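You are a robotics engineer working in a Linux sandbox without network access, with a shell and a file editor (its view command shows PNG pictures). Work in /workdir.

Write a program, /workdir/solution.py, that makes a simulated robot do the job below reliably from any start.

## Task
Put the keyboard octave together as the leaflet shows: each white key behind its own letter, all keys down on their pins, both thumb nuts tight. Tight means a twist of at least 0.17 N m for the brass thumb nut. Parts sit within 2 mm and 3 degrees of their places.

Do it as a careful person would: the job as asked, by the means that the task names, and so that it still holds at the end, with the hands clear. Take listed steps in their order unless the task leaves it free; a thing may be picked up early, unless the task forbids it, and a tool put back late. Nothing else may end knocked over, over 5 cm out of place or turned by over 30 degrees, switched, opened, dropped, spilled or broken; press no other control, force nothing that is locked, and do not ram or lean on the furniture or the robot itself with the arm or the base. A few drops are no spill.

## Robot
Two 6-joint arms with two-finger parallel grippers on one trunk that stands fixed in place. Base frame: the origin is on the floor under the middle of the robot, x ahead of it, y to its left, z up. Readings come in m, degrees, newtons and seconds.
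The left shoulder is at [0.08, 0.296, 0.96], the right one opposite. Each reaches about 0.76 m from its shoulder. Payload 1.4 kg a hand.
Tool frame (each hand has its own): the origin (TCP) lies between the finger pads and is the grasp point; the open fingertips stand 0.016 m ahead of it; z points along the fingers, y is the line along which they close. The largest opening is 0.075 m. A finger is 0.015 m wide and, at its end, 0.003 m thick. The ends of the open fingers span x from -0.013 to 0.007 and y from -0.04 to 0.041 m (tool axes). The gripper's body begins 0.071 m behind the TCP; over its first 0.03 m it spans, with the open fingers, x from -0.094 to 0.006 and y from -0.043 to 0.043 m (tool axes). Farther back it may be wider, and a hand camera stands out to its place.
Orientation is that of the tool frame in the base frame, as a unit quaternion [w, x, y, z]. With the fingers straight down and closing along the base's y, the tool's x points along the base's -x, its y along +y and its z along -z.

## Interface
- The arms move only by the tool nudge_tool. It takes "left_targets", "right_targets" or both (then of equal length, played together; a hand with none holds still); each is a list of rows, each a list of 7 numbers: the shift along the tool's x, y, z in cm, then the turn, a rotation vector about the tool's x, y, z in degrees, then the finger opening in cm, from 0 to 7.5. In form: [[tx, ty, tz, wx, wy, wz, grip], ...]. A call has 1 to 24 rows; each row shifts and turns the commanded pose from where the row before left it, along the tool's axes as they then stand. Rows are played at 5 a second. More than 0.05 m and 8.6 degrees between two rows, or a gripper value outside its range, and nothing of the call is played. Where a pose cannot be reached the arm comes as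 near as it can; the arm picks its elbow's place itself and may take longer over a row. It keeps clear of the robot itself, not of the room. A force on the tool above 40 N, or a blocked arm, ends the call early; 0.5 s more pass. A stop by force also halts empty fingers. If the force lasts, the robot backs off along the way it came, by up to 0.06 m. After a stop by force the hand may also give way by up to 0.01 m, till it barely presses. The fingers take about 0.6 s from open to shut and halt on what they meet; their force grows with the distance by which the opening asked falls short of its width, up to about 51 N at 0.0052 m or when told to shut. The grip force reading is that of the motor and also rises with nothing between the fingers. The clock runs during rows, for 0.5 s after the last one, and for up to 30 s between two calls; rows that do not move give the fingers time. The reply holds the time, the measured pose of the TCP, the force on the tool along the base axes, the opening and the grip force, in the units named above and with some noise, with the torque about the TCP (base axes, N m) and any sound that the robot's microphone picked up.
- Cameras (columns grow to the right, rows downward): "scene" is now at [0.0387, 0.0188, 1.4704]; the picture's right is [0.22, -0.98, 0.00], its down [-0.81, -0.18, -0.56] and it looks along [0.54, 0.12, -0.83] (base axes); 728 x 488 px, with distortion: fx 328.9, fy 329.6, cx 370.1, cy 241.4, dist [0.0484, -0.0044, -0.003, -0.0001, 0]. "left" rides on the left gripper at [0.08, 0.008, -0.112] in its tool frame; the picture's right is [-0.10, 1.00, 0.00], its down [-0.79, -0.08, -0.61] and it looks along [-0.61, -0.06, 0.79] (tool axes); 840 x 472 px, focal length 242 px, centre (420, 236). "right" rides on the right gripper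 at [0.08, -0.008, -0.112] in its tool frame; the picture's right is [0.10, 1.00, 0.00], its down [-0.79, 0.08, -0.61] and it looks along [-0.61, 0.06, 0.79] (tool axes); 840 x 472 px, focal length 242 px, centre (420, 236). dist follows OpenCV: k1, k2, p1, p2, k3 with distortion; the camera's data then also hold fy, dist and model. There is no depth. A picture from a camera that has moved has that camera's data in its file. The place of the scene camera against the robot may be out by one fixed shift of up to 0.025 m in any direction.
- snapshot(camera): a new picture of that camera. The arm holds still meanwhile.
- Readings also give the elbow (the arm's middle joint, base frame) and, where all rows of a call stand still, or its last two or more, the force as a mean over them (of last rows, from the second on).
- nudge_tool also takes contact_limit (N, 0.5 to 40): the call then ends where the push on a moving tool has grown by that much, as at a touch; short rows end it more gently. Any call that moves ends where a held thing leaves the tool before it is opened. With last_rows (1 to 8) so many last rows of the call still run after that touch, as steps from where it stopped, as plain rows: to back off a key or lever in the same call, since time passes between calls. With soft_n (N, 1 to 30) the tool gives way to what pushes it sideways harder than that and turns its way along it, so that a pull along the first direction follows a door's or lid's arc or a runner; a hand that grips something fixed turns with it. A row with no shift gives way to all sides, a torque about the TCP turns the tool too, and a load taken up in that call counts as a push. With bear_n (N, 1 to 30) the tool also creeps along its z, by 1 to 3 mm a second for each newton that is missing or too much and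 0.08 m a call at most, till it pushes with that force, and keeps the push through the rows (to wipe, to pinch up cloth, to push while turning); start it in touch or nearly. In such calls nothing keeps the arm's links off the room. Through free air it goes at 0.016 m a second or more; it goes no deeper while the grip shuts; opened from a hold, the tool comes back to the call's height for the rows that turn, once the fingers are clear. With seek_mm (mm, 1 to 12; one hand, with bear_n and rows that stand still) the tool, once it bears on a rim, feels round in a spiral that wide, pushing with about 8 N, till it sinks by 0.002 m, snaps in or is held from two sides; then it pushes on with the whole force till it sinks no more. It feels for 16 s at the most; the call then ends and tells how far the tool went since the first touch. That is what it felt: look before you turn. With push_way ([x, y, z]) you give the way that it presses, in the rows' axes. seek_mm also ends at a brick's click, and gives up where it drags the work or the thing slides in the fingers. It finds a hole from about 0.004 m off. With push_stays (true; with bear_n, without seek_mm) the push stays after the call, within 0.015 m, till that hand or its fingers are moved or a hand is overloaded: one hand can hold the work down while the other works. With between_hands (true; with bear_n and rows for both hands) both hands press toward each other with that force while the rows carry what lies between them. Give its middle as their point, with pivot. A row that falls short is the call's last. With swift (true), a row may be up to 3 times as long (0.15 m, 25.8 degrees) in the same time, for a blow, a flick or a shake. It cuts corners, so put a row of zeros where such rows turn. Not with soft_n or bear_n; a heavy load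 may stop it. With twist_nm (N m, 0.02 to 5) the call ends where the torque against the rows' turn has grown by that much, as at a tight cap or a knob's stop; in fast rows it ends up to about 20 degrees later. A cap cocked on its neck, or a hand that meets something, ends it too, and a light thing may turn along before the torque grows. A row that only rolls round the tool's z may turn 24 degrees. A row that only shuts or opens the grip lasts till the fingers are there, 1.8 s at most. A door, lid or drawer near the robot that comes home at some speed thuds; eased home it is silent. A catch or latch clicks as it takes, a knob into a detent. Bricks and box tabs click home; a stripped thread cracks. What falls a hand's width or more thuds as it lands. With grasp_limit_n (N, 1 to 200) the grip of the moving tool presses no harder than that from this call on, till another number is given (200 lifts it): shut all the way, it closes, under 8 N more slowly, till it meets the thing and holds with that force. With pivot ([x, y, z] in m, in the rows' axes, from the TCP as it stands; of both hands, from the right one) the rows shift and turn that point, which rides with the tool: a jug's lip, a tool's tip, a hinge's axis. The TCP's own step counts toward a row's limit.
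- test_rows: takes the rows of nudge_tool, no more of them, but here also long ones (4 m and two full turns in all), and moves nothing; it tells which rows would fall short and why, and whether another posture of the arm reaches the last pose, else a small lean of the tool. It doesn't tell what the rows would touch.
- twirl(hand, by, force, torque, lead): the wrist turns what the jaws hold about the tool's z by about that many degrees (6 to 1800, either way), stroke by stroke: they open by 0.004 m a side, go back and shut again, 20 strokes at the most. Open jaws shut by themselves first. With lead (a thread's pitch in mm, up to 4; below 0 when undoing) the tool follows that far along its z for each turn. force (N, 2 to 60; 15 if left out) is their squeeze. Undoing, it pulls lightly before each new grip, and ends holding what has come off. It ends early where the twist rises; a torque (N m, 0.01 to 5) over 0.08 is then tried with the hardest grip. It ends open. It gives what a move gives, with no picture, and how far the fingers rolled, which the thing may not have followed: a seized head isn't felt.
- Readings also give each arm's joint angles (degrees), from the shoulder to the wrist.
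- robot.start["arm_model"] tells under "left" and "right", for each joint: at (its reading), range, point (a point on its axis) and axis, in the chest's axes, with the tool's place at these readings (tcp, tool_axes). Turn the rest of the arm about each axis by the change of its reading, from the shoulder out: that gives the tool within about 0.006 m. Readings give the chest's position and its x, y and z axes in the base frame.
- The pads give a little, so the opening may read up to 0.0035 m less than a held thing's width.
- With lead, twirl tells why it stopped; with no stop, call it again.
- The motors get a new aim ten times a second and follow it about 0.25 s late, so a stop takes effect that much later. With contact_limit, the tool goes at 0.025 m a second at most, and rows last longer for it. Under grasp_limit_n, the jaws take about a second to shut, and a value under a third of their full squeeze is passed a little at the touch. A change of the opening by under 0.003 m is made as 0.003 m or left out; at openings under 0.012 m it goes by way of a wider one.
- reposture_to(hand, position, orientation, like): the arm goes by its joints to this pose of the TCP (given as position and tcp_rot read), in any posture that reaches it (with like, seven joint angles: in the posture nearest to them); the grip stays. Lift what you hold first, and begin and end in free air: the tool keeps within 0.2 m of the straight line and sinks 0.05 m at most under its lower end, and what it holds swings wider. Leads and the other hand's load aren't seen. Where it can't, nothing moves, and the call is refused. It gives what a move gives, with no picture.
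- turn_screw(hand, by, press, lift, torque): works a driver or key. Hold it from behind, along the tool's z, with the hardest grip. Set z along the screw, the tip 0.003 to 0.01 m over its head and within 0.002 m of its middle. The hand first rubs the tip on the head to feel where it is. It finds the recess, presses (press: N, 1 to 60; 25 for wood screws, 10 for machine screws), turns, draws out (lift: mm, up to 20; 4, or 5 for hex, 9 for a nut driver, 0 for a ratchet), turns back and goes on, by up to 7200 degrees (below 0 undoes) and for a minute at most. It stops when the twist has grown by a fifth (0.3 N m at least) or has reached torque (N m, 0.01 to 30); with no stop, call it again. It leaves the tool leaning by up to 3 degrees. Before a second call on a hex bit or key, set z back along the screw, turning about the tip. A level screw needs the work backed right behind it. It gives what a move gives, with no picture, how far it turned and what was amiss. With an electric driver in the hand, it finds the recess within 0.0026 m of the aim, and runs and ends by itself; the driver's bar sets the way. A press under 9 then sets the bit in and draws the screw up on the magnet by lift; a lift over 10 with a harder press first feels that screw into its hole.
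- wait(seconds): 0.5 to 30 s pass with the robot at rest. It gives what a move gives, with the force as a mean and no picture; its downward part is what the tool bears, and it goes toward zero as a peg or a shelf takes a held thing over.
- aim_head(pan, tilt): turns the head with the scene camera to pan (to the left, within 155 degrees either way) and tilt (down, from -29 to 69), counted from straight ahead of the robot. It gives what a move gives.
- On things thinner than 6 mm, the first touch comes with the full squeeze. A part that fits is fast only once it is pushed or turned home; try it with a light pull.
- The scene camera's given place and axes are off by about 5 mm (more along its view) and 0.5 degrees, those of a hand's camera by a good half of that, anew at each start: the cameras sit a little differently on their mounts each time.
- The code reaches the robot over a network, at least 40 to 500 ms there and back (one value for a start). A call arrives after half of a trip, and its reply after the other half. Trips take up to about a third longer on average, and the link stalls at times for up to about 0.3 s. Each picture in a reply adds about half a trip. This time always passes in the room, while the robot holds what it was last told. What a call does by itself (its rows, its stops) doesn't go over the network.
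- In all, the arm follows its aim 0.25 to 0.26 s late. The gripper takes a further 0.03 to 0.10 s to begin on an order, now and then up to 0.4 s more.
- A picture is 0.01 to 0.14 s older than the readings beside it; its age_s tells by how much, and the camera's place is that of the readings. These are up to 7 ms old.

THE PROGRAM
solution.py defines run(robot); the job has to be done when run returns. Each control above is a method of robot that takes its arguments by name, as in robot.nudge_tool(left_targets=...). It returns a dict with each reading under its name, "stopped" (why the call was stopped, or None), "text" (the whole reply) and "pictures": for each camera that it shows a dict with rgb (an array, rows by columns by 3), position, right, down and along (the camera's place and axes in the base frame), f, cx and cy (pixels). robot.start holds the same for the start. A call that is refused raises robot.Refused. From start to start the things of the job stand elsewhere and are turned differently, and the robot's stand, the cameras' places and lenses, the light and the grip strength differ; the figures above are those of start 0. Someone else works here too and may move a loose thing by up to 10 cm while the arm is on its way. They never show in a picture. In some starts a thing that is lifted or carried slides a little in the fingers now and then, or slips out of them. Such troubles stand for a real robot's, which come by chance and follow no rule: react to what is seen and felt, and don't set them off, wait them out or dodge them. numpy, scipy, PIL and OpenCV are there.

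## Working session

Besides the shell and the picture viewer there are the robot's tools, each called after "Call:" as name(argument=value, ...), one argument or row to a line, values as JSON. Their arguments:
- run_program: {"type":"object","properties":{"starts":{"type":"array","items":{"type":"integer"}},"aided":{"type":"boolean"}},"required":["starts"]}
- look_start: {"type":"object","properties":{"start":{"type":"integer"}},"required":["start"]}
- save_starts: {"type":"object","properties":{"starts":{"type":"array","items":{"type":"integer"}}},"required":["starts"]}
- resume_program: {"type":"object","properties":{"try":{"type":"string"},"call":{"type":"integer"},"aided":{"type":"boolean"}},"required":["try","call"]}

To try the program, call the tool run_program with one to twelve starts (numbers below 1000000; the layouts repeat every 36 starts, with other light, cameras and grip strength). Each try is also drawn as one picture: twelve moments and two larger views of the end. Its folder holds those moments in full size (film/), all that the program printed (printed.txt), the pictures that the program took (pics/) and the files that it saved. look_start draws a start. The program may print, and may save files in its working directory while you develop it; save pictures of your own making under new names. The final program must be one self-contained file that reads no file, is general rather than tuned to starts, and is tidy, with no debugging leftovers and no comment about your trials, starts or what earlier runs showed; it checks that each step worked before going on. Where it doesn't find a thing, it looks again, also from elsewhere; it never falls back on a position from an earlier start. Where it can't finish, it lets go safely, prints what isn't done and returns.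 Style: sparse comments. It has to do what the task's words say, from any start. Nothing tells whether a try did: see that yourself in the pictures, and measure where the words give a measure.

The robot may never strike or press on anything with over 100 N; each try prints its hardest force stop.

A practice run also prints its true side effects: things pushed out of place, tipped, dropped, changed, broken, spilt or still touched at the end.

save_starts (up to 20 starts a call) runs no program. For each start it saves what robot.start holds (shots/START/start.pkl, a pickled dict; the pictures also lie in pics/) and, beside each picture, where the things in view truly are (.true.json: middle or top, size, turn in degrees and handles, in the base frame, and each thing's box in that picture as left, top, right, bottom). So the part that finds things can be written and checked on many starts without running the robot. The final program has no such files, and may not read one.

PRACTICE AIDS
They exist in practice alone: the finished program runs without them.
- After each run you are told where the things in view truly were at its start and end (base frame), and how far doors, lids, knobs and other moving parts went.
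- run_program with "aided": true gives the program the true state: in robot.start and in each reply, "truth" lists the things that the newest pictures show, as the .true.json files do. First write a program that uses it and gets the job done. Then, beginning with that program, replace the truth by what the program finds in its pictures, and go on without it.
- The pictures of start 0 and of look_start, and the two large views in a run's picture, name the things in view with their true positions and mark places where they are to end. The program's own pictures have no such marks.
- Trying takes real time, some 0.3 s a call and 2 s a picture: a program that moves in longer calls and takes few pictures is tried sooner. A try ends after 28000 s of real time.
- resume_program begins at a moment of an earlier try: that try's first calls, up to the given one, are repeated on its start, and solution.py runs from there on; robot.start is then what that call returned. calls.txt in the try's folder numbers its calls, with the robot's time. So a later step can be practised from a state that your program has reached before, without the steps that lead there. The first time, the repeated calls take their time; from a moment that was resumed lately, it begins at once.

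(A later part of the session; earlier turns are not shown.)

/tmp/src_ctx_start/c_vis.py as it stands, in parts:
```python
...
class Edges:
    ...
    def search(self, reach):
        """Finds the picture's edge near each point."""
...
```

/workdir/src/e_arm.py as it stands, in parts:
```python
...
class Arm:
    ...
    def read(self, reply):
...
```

View /tmp/a.png

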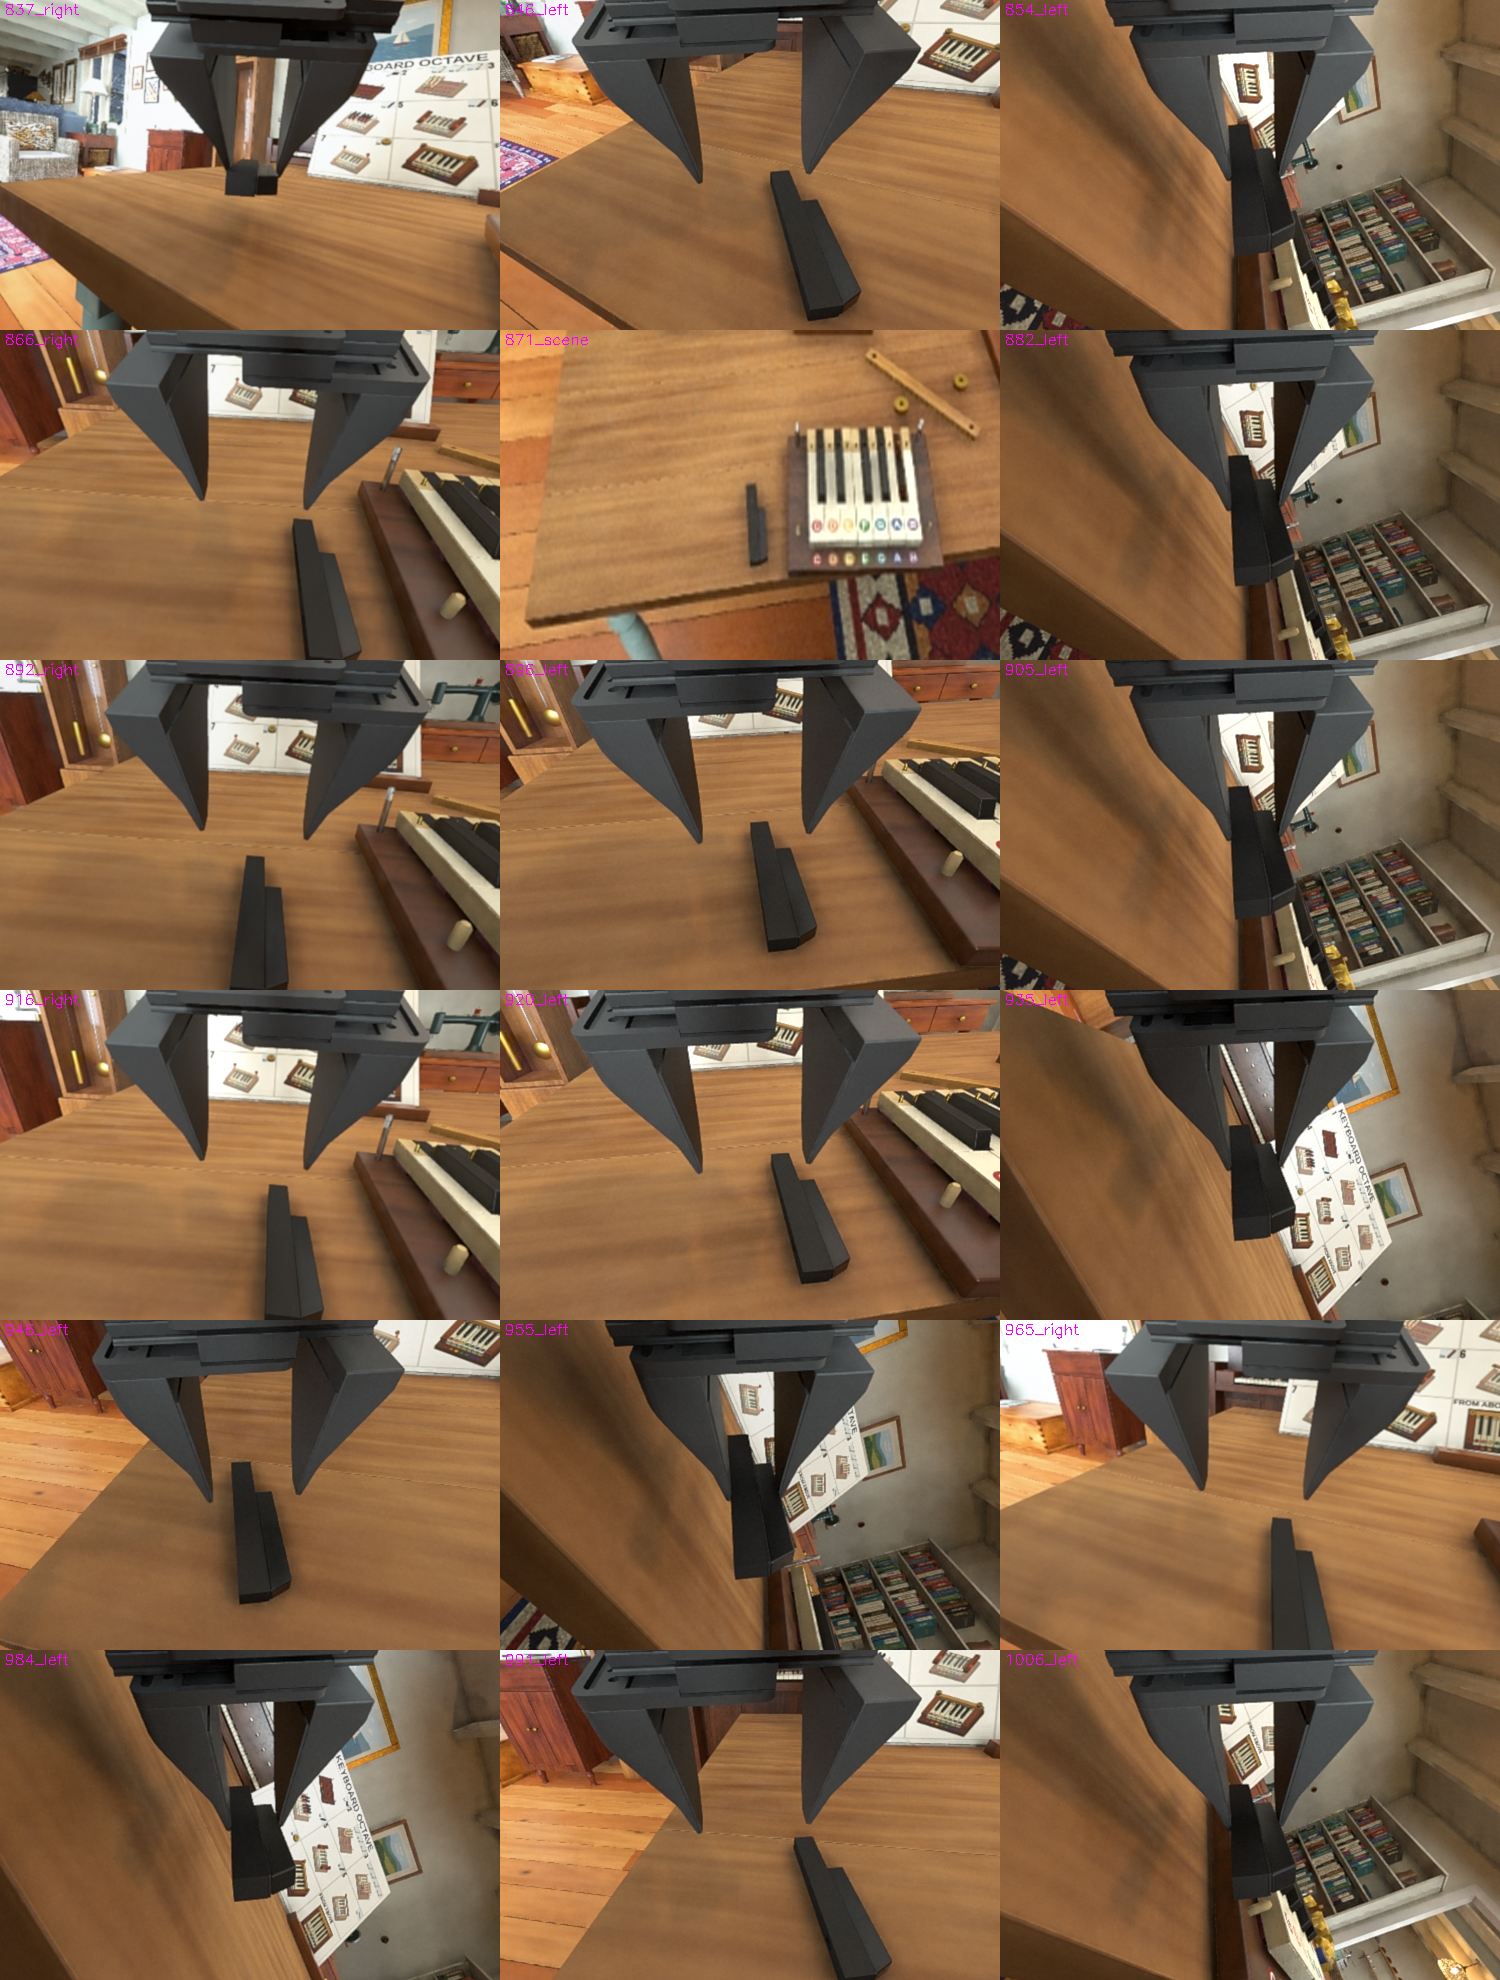

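```bash
cd /workdir && for f in runs/0[1-3][0-9]_start*/trace.txt; do if grep -q " drag " $f; then echo == $f; grep -E -A6 " drag " $f | grep -E "drag|survey=|locate" | cut -c1-260 | head -12; fi; done | head -70; cat dev/exp32.py; cat runs/032*/printed.txt | head -60
```

```text
== runs/020_start0/trace.txt
 713 1116  drag right
 716 1123   locate= 0.96/253 fix [-1.26 -0.34  2.24] yaw 98.8
 733 1157  survey= frame [458.42 130.36  -1.69] 0.90 rail(624,-73,29)0.34 cheek(638,-213,39)0.37 nut(612,-142,0)0.32 nut(626,-190,0)0.26 missing ['cheek']
 736 1164    locate= 0.98/114 fix [-0.35 -1.24  1.98] yaw 39.9
 738 1166    locate= 1.00/125 fix [-0.2  -1.45  1.78] yaw 40.0
== runs/022_start0/trace.txt
 603  928  drag right
 606  935   locate= 0.99/254 fix [-1.26  0.02  0.99] yaw 98.5
 616  956  survey= frame [460.18 131.82  -1.41] 0.92 rail(625,-73,29)0.31 cheek(664,-171,129)0.36 nut(609,-144,0)0.29 nut(655,-200,0)0.19 missing []
 616  956  drag right
 619  966   locate= 0.94/245 fix [-0.39 -1.05  1.72] yaw 130.1
 627  984  survey= frame [460.18 131.81  -1.41] 0.92 rail(625,-73,29)0.29 cheek(643,-174,151)0.34 nut(583,-170,-1)0.30 nut(649,-206,0)0.22 missing []
 630  994    locate= 0.97/163 fix [-0.07  1.36  1.41] yaw -28.6
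 632  996    locate= 0.98/155 fix [-0.12  2.39  1.67] yaw -28.7
== runs/030_start1/trace.txt
1134 1713  drag right
1136 1719   locate= 1.00/207 fix [-1.46  3.61  2.19] yaw 48.1
1149 1744  survey= frame [468.74  80.76  -2.47] 0.90 rail(628,-247,29)0.39 cheek(695,-267,33)0.43 nut(564,-236,0)0.20 nut(644,-182,0)0.13 missing []
1152 1754    locate= 0.98/119 fix [-0.8   2.48  1.39] yaw 33.6
1154 1757    locate= 0.96/149 fix [-0.62  3.86 -0.12] yaw 33.5
== runs/030_start2/trace.txt
 551 1058  drag right
 553 1064   locate RAISED Mislaid('the cheek block is not where it was')
 553 1064  drag RAISED Mislaid('the cheek block is not where it was')
 563 1091  survey= frame [459.93 -22.61   0.69] 0.90 rail(333,-4,101)0.36 cheek(588,-449,100)0.37 nut(495,-290,0)0.37 nut(543,-372,0)0.29 missing ['cheek']
 566 1099    locate= 0.94/113 fix [ 1.16  3.16 -1.56] yaw -79.2
 568 1102    locate= 0.98/130 fix [ 1.97  2.12 -2.41] yaw -79.4
== runs/030_start4/trace.txt
 705 1148  drag left
 707 1153   locate= 0.95/247 fix [-1.38  0.64 -1.82] yaw 85.2
 717 1175  survey= frame [427.92 132.6   -0.13] 0.89 rail(284,98,103)0.35 cheek(570,-181,105)0.48 cheek(550,160,92)0.24 nut(416,-174,0)0.67 nut(503,-99,0)0.64 missing []
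 720 1186    locate= 0.99/114 fix [-1.45  3.81 -0.93] yaw -87.1
 722 1189    locate= 0.95/132 fix [-0.9   2.72 -1.78] yaw -87.0
 762 1254  drag right
 765 1261   locate= 1.00/259 fix [2.   0.7  0.79] yaw 105.9
 776 1285  survey= frame [427.93 132.54  -0.16] 0.88 rail(284,98,103)0.35 cheek(548,-186,121)0.38 nut(416,-173,0)0.66 nut(503,-99,-1)0.63 missing []
 778 1294    locate= 0.99/128 fix [1.56 1.25 0.26] yaw -57.9
 780 1296    locate= 0.94/149 fix [1.49 2.56 0.39] yaw -58.1
== runs/030_start9/trace.txt
 595  987  drag right
 597  993   locate= 0.98/236 fix [-2.02 -0.74 -0.19] yaw 82.5
 608 1016  survey= frame [454.46  19.74  -0.22] 0.90 rail(313,26,84)0.36 cheek(598,-61,69)0.28 nut(499,-281,0)0.31 nut(569,-329,0)0.18 missing []
 611 1029    locate= 0.97/163 fix [-0.86 -2.15 -0.36] yaw 70.1
 613 1031    locate= 0.91/152 fix [-0.7  -3.11 -1.27] yaw 70.2
== runs/031_start14/trace.txt
 661 1183  drag right
 663 1190   locate= 0.87/233 fix [-1.71  3.55 -1.81] yaw 122.5
 673 1216  survey= frame [457.55  25.03  -0.56] 0.87 rail(596,-357,14)0.39 cheek(657,-263,139)0.51 nut(541,-298,0)0.58 nut(708,-230,0)0.49 missing []
 675 1229    locate= 0.96/111 fix [ 0.33  3.27 -1.49] yaw -40.7
 677 1232    locate= 0.97/137 fix [ 1.22  3.67 -1.5 ] yaw -40.8
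== runs/031_start16/trace.txt
 718 1092  drag right
 721 1098   locate= 1.00/254 fix [-5.01  1.61  1.26] yaw 99.8
 732 1122  survey= frame [455.36  69.82  -2.25] 0.88 rail(600,330,0)0.50 cheek(625,-258,56)0.38 nut(542,-216,0)0.49 nut(608,-240,0)0.40 missing []
 735 1136    locate= 0.98/109 fix [-2.77 -2.35  1.17] yaw 56.8
 737 1138    locate= 0.97/134 fix [-1.68 -0.24  0.71] yaw 56.8
== runs/031_start20/trace.txt
 646 1013  drag right
 648 1019   locate= 0.98/253 fix [ 2.29 10.29  3.59] yaw 115.9
 661 1043  survey= frame [469.75  61.83   0.78] 0.91 rail(326,28,73)0.51 cheek(617,-272,128)0.64 nut(526,-205,0)0.50 nut(476,-282,0)0.46 missing []
 663 1056    locate= 0.95/119 fix [3.   7.86 0.55] yaw -51.2
 665 1059    locate= 0.98/142 fix [3.37 9.14 1.65] yaw -51.4
== runs/031_start21/trace.txt
 705 1168  drag right
 708 1175   locate= 0.99/250 fix [-1.97  0.94  0.49] yaw 128.1
 719 1199  survey= frame [484.32  59.66  -0.16] 0.90 rail(500,-276,0)0.55 cheek(593,-156,156)0.50 nut(567,-199,0)0.59 nut(637,-250,0)0.49 missing []
 722 1213    locate= 0.93/114 fix [1.41 0.02 0.25] yaw -23.0
 724 1216    locate= 0.97/141 fix [0.52 0.2  0.29] yaw -23.0
== runs/032_start14/trace.txt
exec(open('/workdir/dev/main.py').read())
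START=int(os.getcwd().split('start')[-1]) if 'start' in os.getcwd() else -1
class TL(L2):
    truth={}
    def put(s,name,kw,r):
        L2.put(s,name,kw,r)
        if r.get('truth') and 'scene' in r.get('pictures',{}): TL.truth=r['truth']
def old_work_down(self, place, hole, end=None):
    swings=[]
    for angle,size in [(90, 6), (0, 6), (60, 8), (120, 8), (90, 8)]:
        goal=place@S.inv(self.held.local)
        self.move(goal,*[s@goal for s in swings],pace=2.5,learn=False); self.sight()
        if self.spot(hole,place)[2]>2.8: swing=S.shift(*S.turn(z=angle)[:3,0]*size)
        elif end is not None and self.spot(end,place)[2]>2.8: swing=S.shift(*place[:3,0]*(angle%90-15)/15)@S.about(S.apply(place,hole),S.turn(z=size/3))
        else: return True
        swings=[swing,S.inv(swing),S.EYE]
    return False
def ledge(robot):
    full=S.seats(); S.seats=lambda: full[12:15]
    job=S.Job(TL(robot)); G.job=job; G.pics=False
    pl=H.pass_ledge; done=set(); rng=np.random.default_rng(START); R0=S.RASTER.copy()
    R1=np.c_[np.interp(range(44),[0,5,36,43],[0,1,-1,0]),np.r_[np.resize([1,1,1,-1,-1,-1],42),0,0]*0.8]
    sg=H.sight; cnt=[0]
    def sight(self,*a,**k): cnt[0]+=1; return sg(self,*a,**k)
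    H.sight=sight
    def pass_ledge(self,seat,hole,end=None):
        if job.done not in done:
            done.add(job.done); L=S.SHANK_TOP-(S.inv(self.bench.frame.world)@seat)[2,3]
            for t in range(15):
                a=rng.uniform(0,6.3); off=seat@S.shift(1.1*np.cos(a),1.1*np.sin(a))
                self.move(seat@S.shift(z=L+3)@S.inv(self.held.local),pace=4,learn=False); self.sight()
                self.align(off@S.shift(z=L+3),hole,(0.8,0.8,1.5,1.0,1.0,0.5),rounds=1)
                if max(self.spot(p,seat)[2] for p in (hole,end or hole))>L+11 or np.abs(self.spot(hole,seat)[:2]).max()>3.5: say('TRIAL off'); break
                cnt[0]=0; v=t%3; S.RASTER=R1 if v==2 else R0
                ok=(old_work_down if v==0 else H.work_down)(self,off@S.shift(z=L-6),hole,end)
                say('TRIAL',self.held.kind,self.name,'variant',v,'ok',ok,'rounds',cnt[0]-1)
            S.RASTER=R0
        return pl(self,seat,hole,end)
    H.pass_ledge=pass_ledge
    job.survey()
    for h in job.hands: h.resume()
    S.seats=lambda: full; job.bench.count(0); job.prepare()
    S.seats=lambda: full[12:15]+full[:12]+full[15:]; job.bench.count(0)
    while job.done<3: job.persist(job.advance)
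NAMES={'black':'black','cheek':'cheek','rail':'rail','nut':'nut'}
def turns(robot,plan):
    job=S.Job(TL(robot)); G.job=job; job.prepare(); b=job.bench
    wrapm(H,'touch_down',lambda h,p,push:'%s %s'%(h.held.kind,tw(p)),lambda h,r,p,push:'%s in hand %s q %s F %s'%(tw(S.inv(p)@r),tw(h.grasp.pose@h.held.local),h.q.round(),h.force))
    for k in list(S.LETTERS)+list(NAMES):
        S.RESTS[k+'/0']=S.EYE; S.SHAPES[k+'/0']=S.nut_shape(True) if k=='nut' else S.SHAPES[k]; S.TIPPED.append(k+'/0')
    S.LIKENESS['nut/0']=S.LIKENESS['nut']
    sq=S.Arm.squeeze
    def squeeze(self,o):
        if getattr(G,'shoot',0) and self.held is None and o>0:
            G.shoot=0; job.scene(); self.look(); say('LEANING',near(G.where)); sq(self,o); job.scene(); say('OPENED',near(G.where),self.force)
        else: sq(self,o)
    S.Arm.squeeze=squeeze
    to=H.turn_over
    def turn_over(self,place): G.shoot=1; G.where=S.apply(place,S.middle_of(self.held.kind)); to(self,place)
    H.turn_over=turn_over
    def near(p):
        ts=[t for t in TL.truth if t['name']==G.name] or TL.truth
        t=min(ts,key=lambda t:np.linalg.norm(np.array(t['centre'][:2])*1000-p[:2])); return {k:v for k,v in t.items() if k not in('box','handles')}
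    for name,seq in plan:
        part=min((p for p in b.loose if p.kind==name),key=lambda p:p.middle[0]); G.name=None; job.scene(); G.name=near(part.middle)['name']
        say('PART',G.name,near(part.middle)); b.loose.remove(part); part=S.Part(name+'/0',part.local); b.loose.append(part)
        try:
            for q in seq:
                after=name+('/%d'%q if q else ''); S.righted=lambda kind:after
                for tries in range(4):
                    pl=job.planner(part.kind,b.relief(part),b.ground); t0=time.time(); leg=pl.carry(part.world,S.EYE)
                    say('PLAN',part.kind,'->',after,'%.1fs'%(time.time()-t0))
                    if not leg: raise S.Trouble('no plan')
                    job.carry(part,leg,None); part=b.loose[-1]
                    if part.kind==after: break
                job.only(None); job.scene(); t=near(part.middle)
                say('RESULT',after,'expected',part.middle.round(),round(S.heading(part.world)),t)
                pickle.dump(dict(n=G.n,kind=after,world=part.world,truth=t),open('states.pkl','ab')); save(job)
                if abs((t.get('tilt') or 0)-[0,90,180,90][q])>25: raise S.Trouble('wrong face')
                if not q: b.loose.remove(part); part=S.Part(name+'/0',part.local); b.loose.append(part)
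        except S.Trouble as e:
            say('FAILED',e); say(traceback.format_exc()); G.shoot=0
            for h in job.hands: h.withdraw()
            job.only(None); job.scene()
PLANS={17:[('C',[3,2,1,0]),('black',[1,0,3,0]),('nut',[1,2,1,0])],20:[('nut',[1,2,1,0]),('D',[1,2,3,0]),('cheek',[3,2,1,0])],
       12:[('rail',[3,2,1,0]),('black',[3,0,1,0]),('E',[1,2,1,0])],15:[('G',[3,2,1,0]),('cheek',[1,0]),('nut',[1,0]),('black',[1,0])]}
def main(robot):
    guarded(lambda: turns(robot,PLANS[START]) if START in PLANS else ledge(robot))
Looking again: the right arm can't reach along its way.
Looking again: the cheek block sits badly in the fingers.
Looking again: the cheek block is not between the fingers.
Looking again: the right arm stopped (stopped in row 3 (right hand): the force on the tool passed its limit at 40 N (the readings are from after the stop); the commanded pose is now the measured one).
```

```bash
cd /workdir && cat src/d_kin.py; cat dev/t_turn.py; grep -n "def grip_axes" -A8 src/a_geo.py; grep -h -E "left the tool" -B3 runs/0[23]*/trace.txt | grep -E "thread |carry |set_down" | awk '{print $3,$4}' | cut -d'(' -f1 | sort | uniq -c
```

```text
# ---------------------------------------------------------------- arms

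JOINTS = [0, 1, 3, 4, 5, 6]
STRETCHED = 18.0


def grip_axes(yaw=0.0, tilt=0.0):
    """Fingers down, leaning forward by tilt, with the camera behind them."""
    return turn(z=yaw) @ turn(y=180.0 - tilt)


def read_pose(position, quaternion):
    return pose(np.array(position) * 1000, Rotation.from_quat(np.roll(quaternion, -1)).as_matrix())


def camera_pose(picture):
    axes = Rotation.from_matrix(np.array([picture["right"], picture["down"], picture["along"]]).T)
    return pose(np.array(picture["position"]) * 1000, axes.as_matrix())


class Chain:
    """The kinematics of one arm. Joint angles are in degrees."""

    def __init__(self, model, chest):
        self.at, self.range = np.array(model["at"])[JOINTS], np.array(model["range"])[JOINTS]
        self.points = apply(chest, np.array(model["point"])[JOINTS] * 1000)
        self.axes = unit(np.array(model["axis"], float)[JOINTS]) @ chest[:3, :3].T
        self.tool = chest @ pose(np.array(model["tcp"]) * 1000,
                                 Rotation.from_matrix(np.array(model["tool_axes"]).T).as_matrix())
        self.points[4] += self.axes[4] * ((self.points[5] - self.points[4]) @ self.axes[4])

    def links(self, q):
        """The tool's pose, with the point and the axis of each joint."""
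        t, points, axes = np.eye(4), np.empty((6, 3)), np.empty((6, 3))
        for i, angle in enumerate(np.radians(q - self.at)):
            points[i], axes[i] = t[:3, :3] @ self.points[i] + t[:3, 3], t[:3, :3] @ self.axes[i]
            r = rot(self.axes[i] * angle)
            t = t @ pose(self.points[i] - r @ self.points[i], r)
        return t @ self.tool, points, axes

    def forward(self, q):
        return self.links(q)[0]

    def rates(self, q, point=None):
        """Shift of a point on the tool and turn of the tool, both per degree of each joint."""
        t, points, axes = self.links(q)
        arms = (t[:3, 3] if point is None else point) - points
        return np.vstack([np.cross(axes, arms).T, axes.T]) * np.pi / 180

    def guess(self, goals):
        """Joint angles for many poses in closed form, with the elbow up. They are nan out of reach."""
        home, base = self.points, self.points[0]
        way = (goals @ np.r_[apply(inv(self.tool), home[4]), 1])[:, :3] - base
        radial, home_radial = unit(way * [1, 1, 0]), unit((home[4] - base) * [1, 1, 0])
        flat = lambda v, r: (v * r).sum(-1) + 1j * v[..., 2]
        about = lambda i, angles: Rotation.from_rotvec(np.outer(np.nan_to_num(angles), self.axes[i])).as_matrix()
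        upper, fore = flat(home[2] - home[1], home_radial), flat(home[3] - home[2], home_radial)
        pitch = np.exp(1j * np.angle(flat(goals[:, :3, 2], radial) / flat(self.tool[:3, 2], home_radial)))
        span = flat(way, radial) - flat(home[1] - base, home_radial) - flat(home[4] - home[3], home_radial) * pitch
        cosine = (abs(span) ** 2 + abs(upper) ** 2 - abs(fore) ** 2) / (2 * abs(span) * abs(upper))
        lifted = span / abs(span) * abs(upper) * np.exp(1j * np.arccos(np.clip(cosine, -1, 1)))
        q = np.zeros((len(goals), 6))
        q[:, 0] = np.arctan2(np.cross(home_radial, radial) @ self.axes[0], radial @ home_radial)
        q[:, 1:4] = -np.diff(np.angle([1 + 0 * span, lifted / upper, (span - lifted) / fore, pitch]), axis=0).T
        left = (about(0, q[:, 0]) @ about(1, q[:, 1:4].sum(1))).transpose(0, 2, 1) @ goals[:, :3, :3]
        for i, column in ((4, 2), (5, 0)):
            have, want = np.cross(self.axes[i], self.tool[:3, column]), np.cross(self.axes[i], left[:, :, column])
            q[:, i] = np.arctan2(np.cross(have, want) @ self.axes[i], want @ have)
            left = about(i, -q[:, i]) @ left
        q = np.degrees(q) + self.at
        q[:, 3::2] = wrap(q[:, 3::2])
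        return np.where(np.abs(cosine[:, None]) < 1, q, np.nan)

    def solve(self, goal, start=None):
        """Joint angles for a pose, or None."""
        q = self.guess(goal[None])[0] if start is None else np.array(start, float)
        for _ in range(0 if np.isnan(q[0]) else 25):
            t = self.forward(q)
            miss = np.r_[goal[:3, 3] - t[:3, 3], cv2.Rodrigues(goal[:3, :3] @ t[:3, :3].T)[0][:, 0] * 200]
            if np.abs(miss).max() < 0.005:
                return q
            jac = self.rates(q) * np.array([1, 1, 1, 200, 200, 200])[:, None]
            step = np.linalg.solve(jac.T @ jac + 1e-3 * np.eye(6), jac.T @ miss)
            q = q + step * min(1.0, 20 / np.abs(step).max())
        return None

    def slack(self, q):
        """Degrees that are left to the nearest end of a joint's range, or to the stretched elbow."""
        return np.nan_to_num(np.minimum(np.minimum(q - self.range[:, 0], self.range[:, 1] - q).min(-1),
                                        (q[..., 2] - STRETCHED) / 1.5), nan=-1.0)
exec(open('/workdir/dev/main.py').read())
G.out=open('/dev/null','w'); S.LEAN=float(sys.argv[1])
for run in sys.argv[2:]:
    rng=np.random.default_rng(0)
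    cks=sorted(glob.glob(rundir(run)+'/ck*.pkl')); job=[j for j in (pickle.load(open(c,'rb'))[0] for c in cks[:5]) if len(j.bench.todo)==17][-1]; reshape(job); b=job.bench; o=run
    for i,(_,name,_) in enumerate(S.seats()):
        ps=sorted([p for p in b.loose if p.kind==name],key=lambda p:p.middle[0])
        if not ps: continue
        p0=ps[0]
        if i in(0,1,2,3,5,7,10,12,14,15):
            k='%s/%d'%(name,rng.choice([1,2,3] if name in S.LETTERS else [1,2] if name=='nut' else [1,3])); p=S.Part(k,S.shift(*p0.middle)@S.turn(z=S.heading(p0.world)+rng.uniform(-8,8)+(name=='nut')*rng.uniform(0,360))@S.shift(*-S.middle_of(k))); t0=time.time()
            leg=job.planner(k,b.relief(p0),b.ground).carry(p.world,S.EYE)
            o+=' | %s '%k[-4:]+('NONE' if not leg else '%.0f%s'%(leg[0],'' if leg[4][2,2]<.9 else 'v'))
        b.loose.remove(p0)
    print(o,flush=True)
      1 carry A
      1 carry B
      5 carry RAISED
      1 carry nut
      1 thread A
      1 thread RAISED
```

```bash
cd /workdir && grep -h -E "RESULT|FAILED|PART" runs/032_start{12,15,17,20}/trace.txt | cut -c1-200 | sed 's/ *expected.*tilt/ tilt/' | head -50; echo; for f in runs/0[23]*/trace.txt; do awk -v f=$f '/ carry [A-Za-z]/&&/cost/{k=$4} /left the tool/&&/STOPPED/{print f,k}' $f; done; grep -c "left the tool" runs/033*/printed.txt | tr '\n' ' '
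```

```text
  37  104  PART stop rail {'name': 'stop rail', 'centre': [0.282, -0.01, 0.746], 'size': [0.222, 0.018, 0.012], 'yaw': -94.0, 'tilt': 0, 'foot_top_z': [0.74, 0.752]}
  78  190  RESULT rail/3 tilt': 90, 'foot_top_z': [0.74, 0.758]}
 102  236  RESULT rail/2 tilt': 162, 'foot_top_z': [0.74, 0.757]}
 124  280  RESULT rail/1 tilt': 90, 'foot_top_z': [0.74, 0.758]}
 148  325  RESULT rail tilt': 0, 'foot_top_z': [0.74, 0.752]}
 149  325  PART black key {'name': 'black key', 'centre': [0.285, -0.245, 0.754], 'size': [0.012, 0.103, 0.028], 'yaw': -97.0, 'tilt': 0, 'foot_top_z': [0.74, 0.768]}
 179  390  FAILED the left arm stopped (out of reach)
 192  418  PART yellow dot key {'name': 'yellow dot key', 'centre': [0.312, 0.31, 0.748], 'size': [0.022, 0.15, 0.016], 'yaw': -102.0, 'tilt': 0, 'foot_top_z': [0.74, 0.756]}
 214  458  RESULT E/1 tilt': 39, 'foot_top_z': [0.74, 0.767]}
 214  458  FAILED wrong face
  93  207  PART teal dot key {'name': 'teal dot key', 'centre': [0.652, 0.302, 0.748], 'size': [0.022, 0.15, 0.016], 'yaw': -92.0, 'tilt': 0, 'foot_top_z': [0.74, 0.756]}
 116  264  RESULT G/3 tilt': 90, 'foot_top_z': [0.736, 0.764]}
 140  310  RESULT G/2 tilt': 180, 'foot_top_z': [0.74, 0.756]}
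 165  357  RESULT G/1 tilt': 90, 'foot_top_z': [0.733, 0.765]}
 187  401  RESULT G tilt': 0, 'foot_top_z': [0.74, 0.756]}
 188  401  PART cheek block {'name': 'cheek block', 'centre': [0.558, -0.327, 0.751], 'size': [0.027, 0.15, 0.022], 'yaw': -91.0, 'tilt': 0, 'foot_top_z': [0.74, 0.761]}
 212  447  RESULT cheek/1 tilt': 90, 'foot_top_z': [0.74, 0.767
 237  496  RESULT cheek tilt': 0, 'foot_top_z': [0.74, 0.761]}
 238  496  PART brass thumb nut {'name': 'brass thumb nut', 'centre': [0.579, -0.239, 0.747], 'size': [0.024, 0.024, 0.014], 'yaw': -53.0, 'tilt': 0, 'foot_top_z': [0.74, 0.754]}
 261  544  RESULT nut/1 tilt': 90, 'foot_top_z': [0.737, 0.
 282  584  RESULT nut tilt': 0, 'foot_top_z': [0.74, 0.754
 283  584  PART black key {'name': 'black key', 'centre': [0.469, -0.232, 0.754], 'size': [0.012, 0.103, 0.028], 'yaw': -85.0, 'tilt': 0, 'foot_top_z': [0.74, 0.768]}
 305  631  RESULT black/1 tilt': 90, 'foot_top_z': [0.74, 0.752]}
 330  682  RESULT black tilt': 49, 'foot_top_z': [0.74, 0.768]}
 330  682  FAILED wrong face
  37  106  PART red dot key {'name': 'red dot key', 'centre': [0.327, 0.241, 0.748], 'size': [0.022, 0.15, 0.016], 'yaw': -100.0, 'tilt': 0, 'foot_top_z': [0.74, 0.756]}
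  59  148  RESULT C/3 tilt': 0, 'foot_top_z': [0.74, 0.756]}
  59  148  FAILED wrong face
  61  148  PART black key {'name': 'black key', 'centre': [0.304, -0.122, 0.754], 'size': [0.012, 0.103, 0.028], 'yaw': -86.0, 'tilt': 0, 'foot_top_z': [0.74, 0.768]}
  61  148  FAILED no plan
  63  148  PART brass thumb nut {'name': 'brass thumb nut', 'centre': [0.443, -0.306, 0.747], 'size': [0.024, 0.024, 0.014], 'yaw': -98.0, 'tilt': 0, 'foot_top_z': [0.74, 0.754]}
  87  198  RESULT nut/1 tilt': 90, 'foot_top_z': [0.735, 0.
 129  290  RESULT nut/2 tilt': 180, 'foot_top_z': [0.74, 0.754]
 154  340  RESULT nut/1 tilt': 90, 'foot_top_z': [0.738, 0.766]}
 192  411  RESULT nut tilt': 0, 'foot_top_z': [0.74, 0.754]}
  64  146  PART brass thumb nut {'name': 'brass thumb nut', 'centre': [0.479, -0.272, 0.747], 'size': [0.024, 0.024, 0.014], 'yaw': -84.0, 'tilt': 0, 'foot_top_z': [0.74, 0.754]}
  79  181  FAILED the thumb nut sits badly in the fingers
  91  203  PART orange dot key {'name': 'orange dot key', 'centre': [0.578, 0.36, 0.748], 'size': [0.022, 0.15, 0.016], 'yaw': -87.0, 'tilt': 0, 'foot_top_z': [0.74, 0.756]}
 116  247  RESULT D/1 tilt': 90, 'foot_top_z': [0.736, 0.764]}
 137  284  RESULT D/2 tilt': 180, 'foot_top_z': [0.74, 0.756]}
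 164  328  RESULT D/3 tilt': 90, 'foot_top_z': [0.736, 0.764]}
 185  366  RESULT D tilt': 0, 'foot_top_z': [0.74, 0.756]}
 186  366  PART cheek block {'name': 'cheek block', 'centre': [0.533, -0.104, 0.751], 'size': [0.027, 0.15, 0.022], 'yaw': -100.0, 'tilt': 0, 'foot_top_z': [0.74, 0.761]}
 214  414  RESULT cheek/3 tilt': 90, 'foot_top_z': [0.74, 0.767]}
 240  459  RESULT cheek/2 tilt': 152, 'foot_top_z': [0.74, 0.772]
 240  459  FAILED wrong face

runs/025_start0/trace.txt nut(403,-41,39)0.00
runs/028_start4/trace.txt A(478,300,-4)0.00
runs/030_start2/trace.txt nut(495,-290,0)0.37
runs/030_start4/trace.txt B(307,410,0)0.00
runs/031_start11/trace.txt A(660,110,-14)0.00
runs/031_start14/trace.txt nut(708,-230,0)0.49
runs/033_start22/printed.txt:0 runs/033_start23/printed.txt:0 runs/033_start24/printed.txt:0 runs/033_start25/printed.txt:2 runs/033_start26/printed.txt:0 runs/033_start27/printed.txt:2 runs/033_start28/printed.txt:0 runs/033_start29/printed.txt:1 runs/033_start30/printed.txt:0 runs/033_start31/printed.txt:0 runs/033_start32/printed.txt:0 runs/033_start33/printed.txt:0 
```

```bash
cd /workdir && cat > /tmp/p.py <<'EOF'
import glob,re,numpy as np
for f in sorted(glob.glob('/workdir/runs/03[0-2]_start*/trace.txt')):
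    L=open(f).read().splitlines(); kind=None; z=None; out=''
    for l in L:
        w=l.split()
        if len(w)<3: continue
        if w[2]=='thread' and len(w)==4: kind=w[3]
        if w[2]=='carry': 
            if out: print(f[14:26],out); out=''
            kind=None
        if kind!='cheek': continue
        m=re.search(r'sight= \[([^\]]*)\].*held [\d.]+ \[([^\]]*)\]',l)
        if m: z=np.array(m.group(1).split(),float); h=np.array(m.group(2).split(),float)
        if w[2]=='work_down' and 'RAISED' not in l: tgt=float(w[3])
        if w[2]=='work_down=' and tgt<14: out+=' wd%s z%.1f p%.1f h%.1f'%(w[3][0],z[2],z[4],h[1])
        if w[2]=='lower=': out+=' low%s %.1f'%(w[3][0],float(re.search(r'\[([^\]]*)\]',l).group(1).split()[2]))
        if w[2]=='inspect=': out+=' I%.1f'%float(re.search(r'\[([^\]]*)\]',l).group(1).split()[2])
        if w[2]=='press': out+=' PRESS'
    if out: print(f[14:26],out)
EOF
python /tmp/p.py
```

```text
030_start1/t  wdT z10.0 p0.4 h0.3 lowT 7.9 I0.0
030_start1/t  wdT z14.8 p0.1 h9.0 lowF 13.8 lowF 14.6 lowF 14.3 lowF 14.6 lowF 14.6 lowF 14.9
030_start1/t  wdT z11.5 p0.5 h0.0 lowT 5.8 I0.0
030_start10/  wdT z10.7 p0.1 h-1.0 lowT 8.1 I0.0
030_start10/  wdT z10.9 p0.1 h-0.1 lowT 4.9 I0.0
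030_start2/t  wdT z11.4 p0.3 h-0.0 lowT 7.4 I0.0
030_start2/t  wdT z11.3 p0.1 h0.8 lowT 8.7 I0.0
030_start4/t  wdT z10.6 p0.3 h1.6 lowT 8.6 I0.0
030_start4/t  wdT z14.8 p0.0 h1.0 lowF 9.4 I0.0
030_start6/t  wdT z10.7 p0.4 h1.0 lowT 8.1 I0.0
030_start8/t  wdT z12.6 p-0.2 h-0.8 lowT 7.6 I0.0
030_start8/t  wdT z9.5 p0.3 h1.9 lowT 9.0 I0.0
030_start9/t  wdT z15.2 p-0.0 h2.1 lowT 8.3 I0.0
030_start9/t  wdT z12.9 p-0.4 h2.5 lowT 8.9 I0.0
031_start12/  wdT z11.5 p0.4 h0.5 lowT 8.6 I0.0
031_start12/  wdT z12.0 p0.3 h1.3 lowT 8.7 I0.0
031_start13/  wdT z10.7 p0.3 h0.1 lowT 7.4 I0.0
031_start13/  wdT z11.4 p0.1 h-0.2 lowT 8.0 I0.0
031_start14/  wdT z13.0 p-0.2 h-0.6 lowT 6.8 I0.6
031_start14/  wdT z10.2 p0.1 h-0.1 lowT 6.3 I0.0
031_start15/  wdT z10.1 p0.3 h3.4 lowT 8.8 I-0.0
031_start15/  wdT z12.1 p0.2 h1.8 lowT 7.4 I0.0
031_start16/  wdT z6.9 p1.0 h0.1 lowT 3.8 I0.0
031_start16/  wdT z11.4 p0.2 h-0.3 lowT 7.9 I0.0
031_start17/  wdT z13.0 p0.2 h1.8 lowT 8.7 I0.0
031_start17/  wdT z13.5 p0.1 h1.2 lowT 9.0 I0.0
031_start18/  wdT z9.0 p1.0 h-3.0 lowT 4.3 I-0.0
031_start18/  wdT z10.3 p0.2 h1.3 lowT 9.0 I0.0
031_start19/  wdT z12.9 p-0.0 h0.8 lowT 7.6 I0.0
031_start19/  wdT z12.5 p0.2 h-0.4 lowT 7.4 I0.0
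031_start20/  wdT z10.0 p0.3 h-1.9 lowT 7.9 I-0.1
031_start20/  wdT z12.4 p-0.6 h-1.3 lowT 7.2 I0.0
031_start21/  wdT z10.8 p0.4 h0.7 lowT 8.2 I0.0
031_start21/  wdT z12.8 p-0.3 h0.7 lowT 6.4 I0.0
032_start14/  wdT z11.2 p0.2 h0.4 lowT 5.8 I0.0
032_start14/  wdT z10.6 p0.4 h3.1 lowT 7.5 I0.0
032_start18/  wdT z9.4 p-0.3 h3.9 lowT 6.8 I0.0
032_start18/  wdT z11.9 p0.3 h1.0 lowT 6.8 I0.6 PRESS I0.0
032_start19/  wdT z7.7 p-0.2 h2.8 lowT 7.5 I0.1
032_start19/  wdT z12.3 p0.7 h1.8 lowT 8.2 I0.0
```

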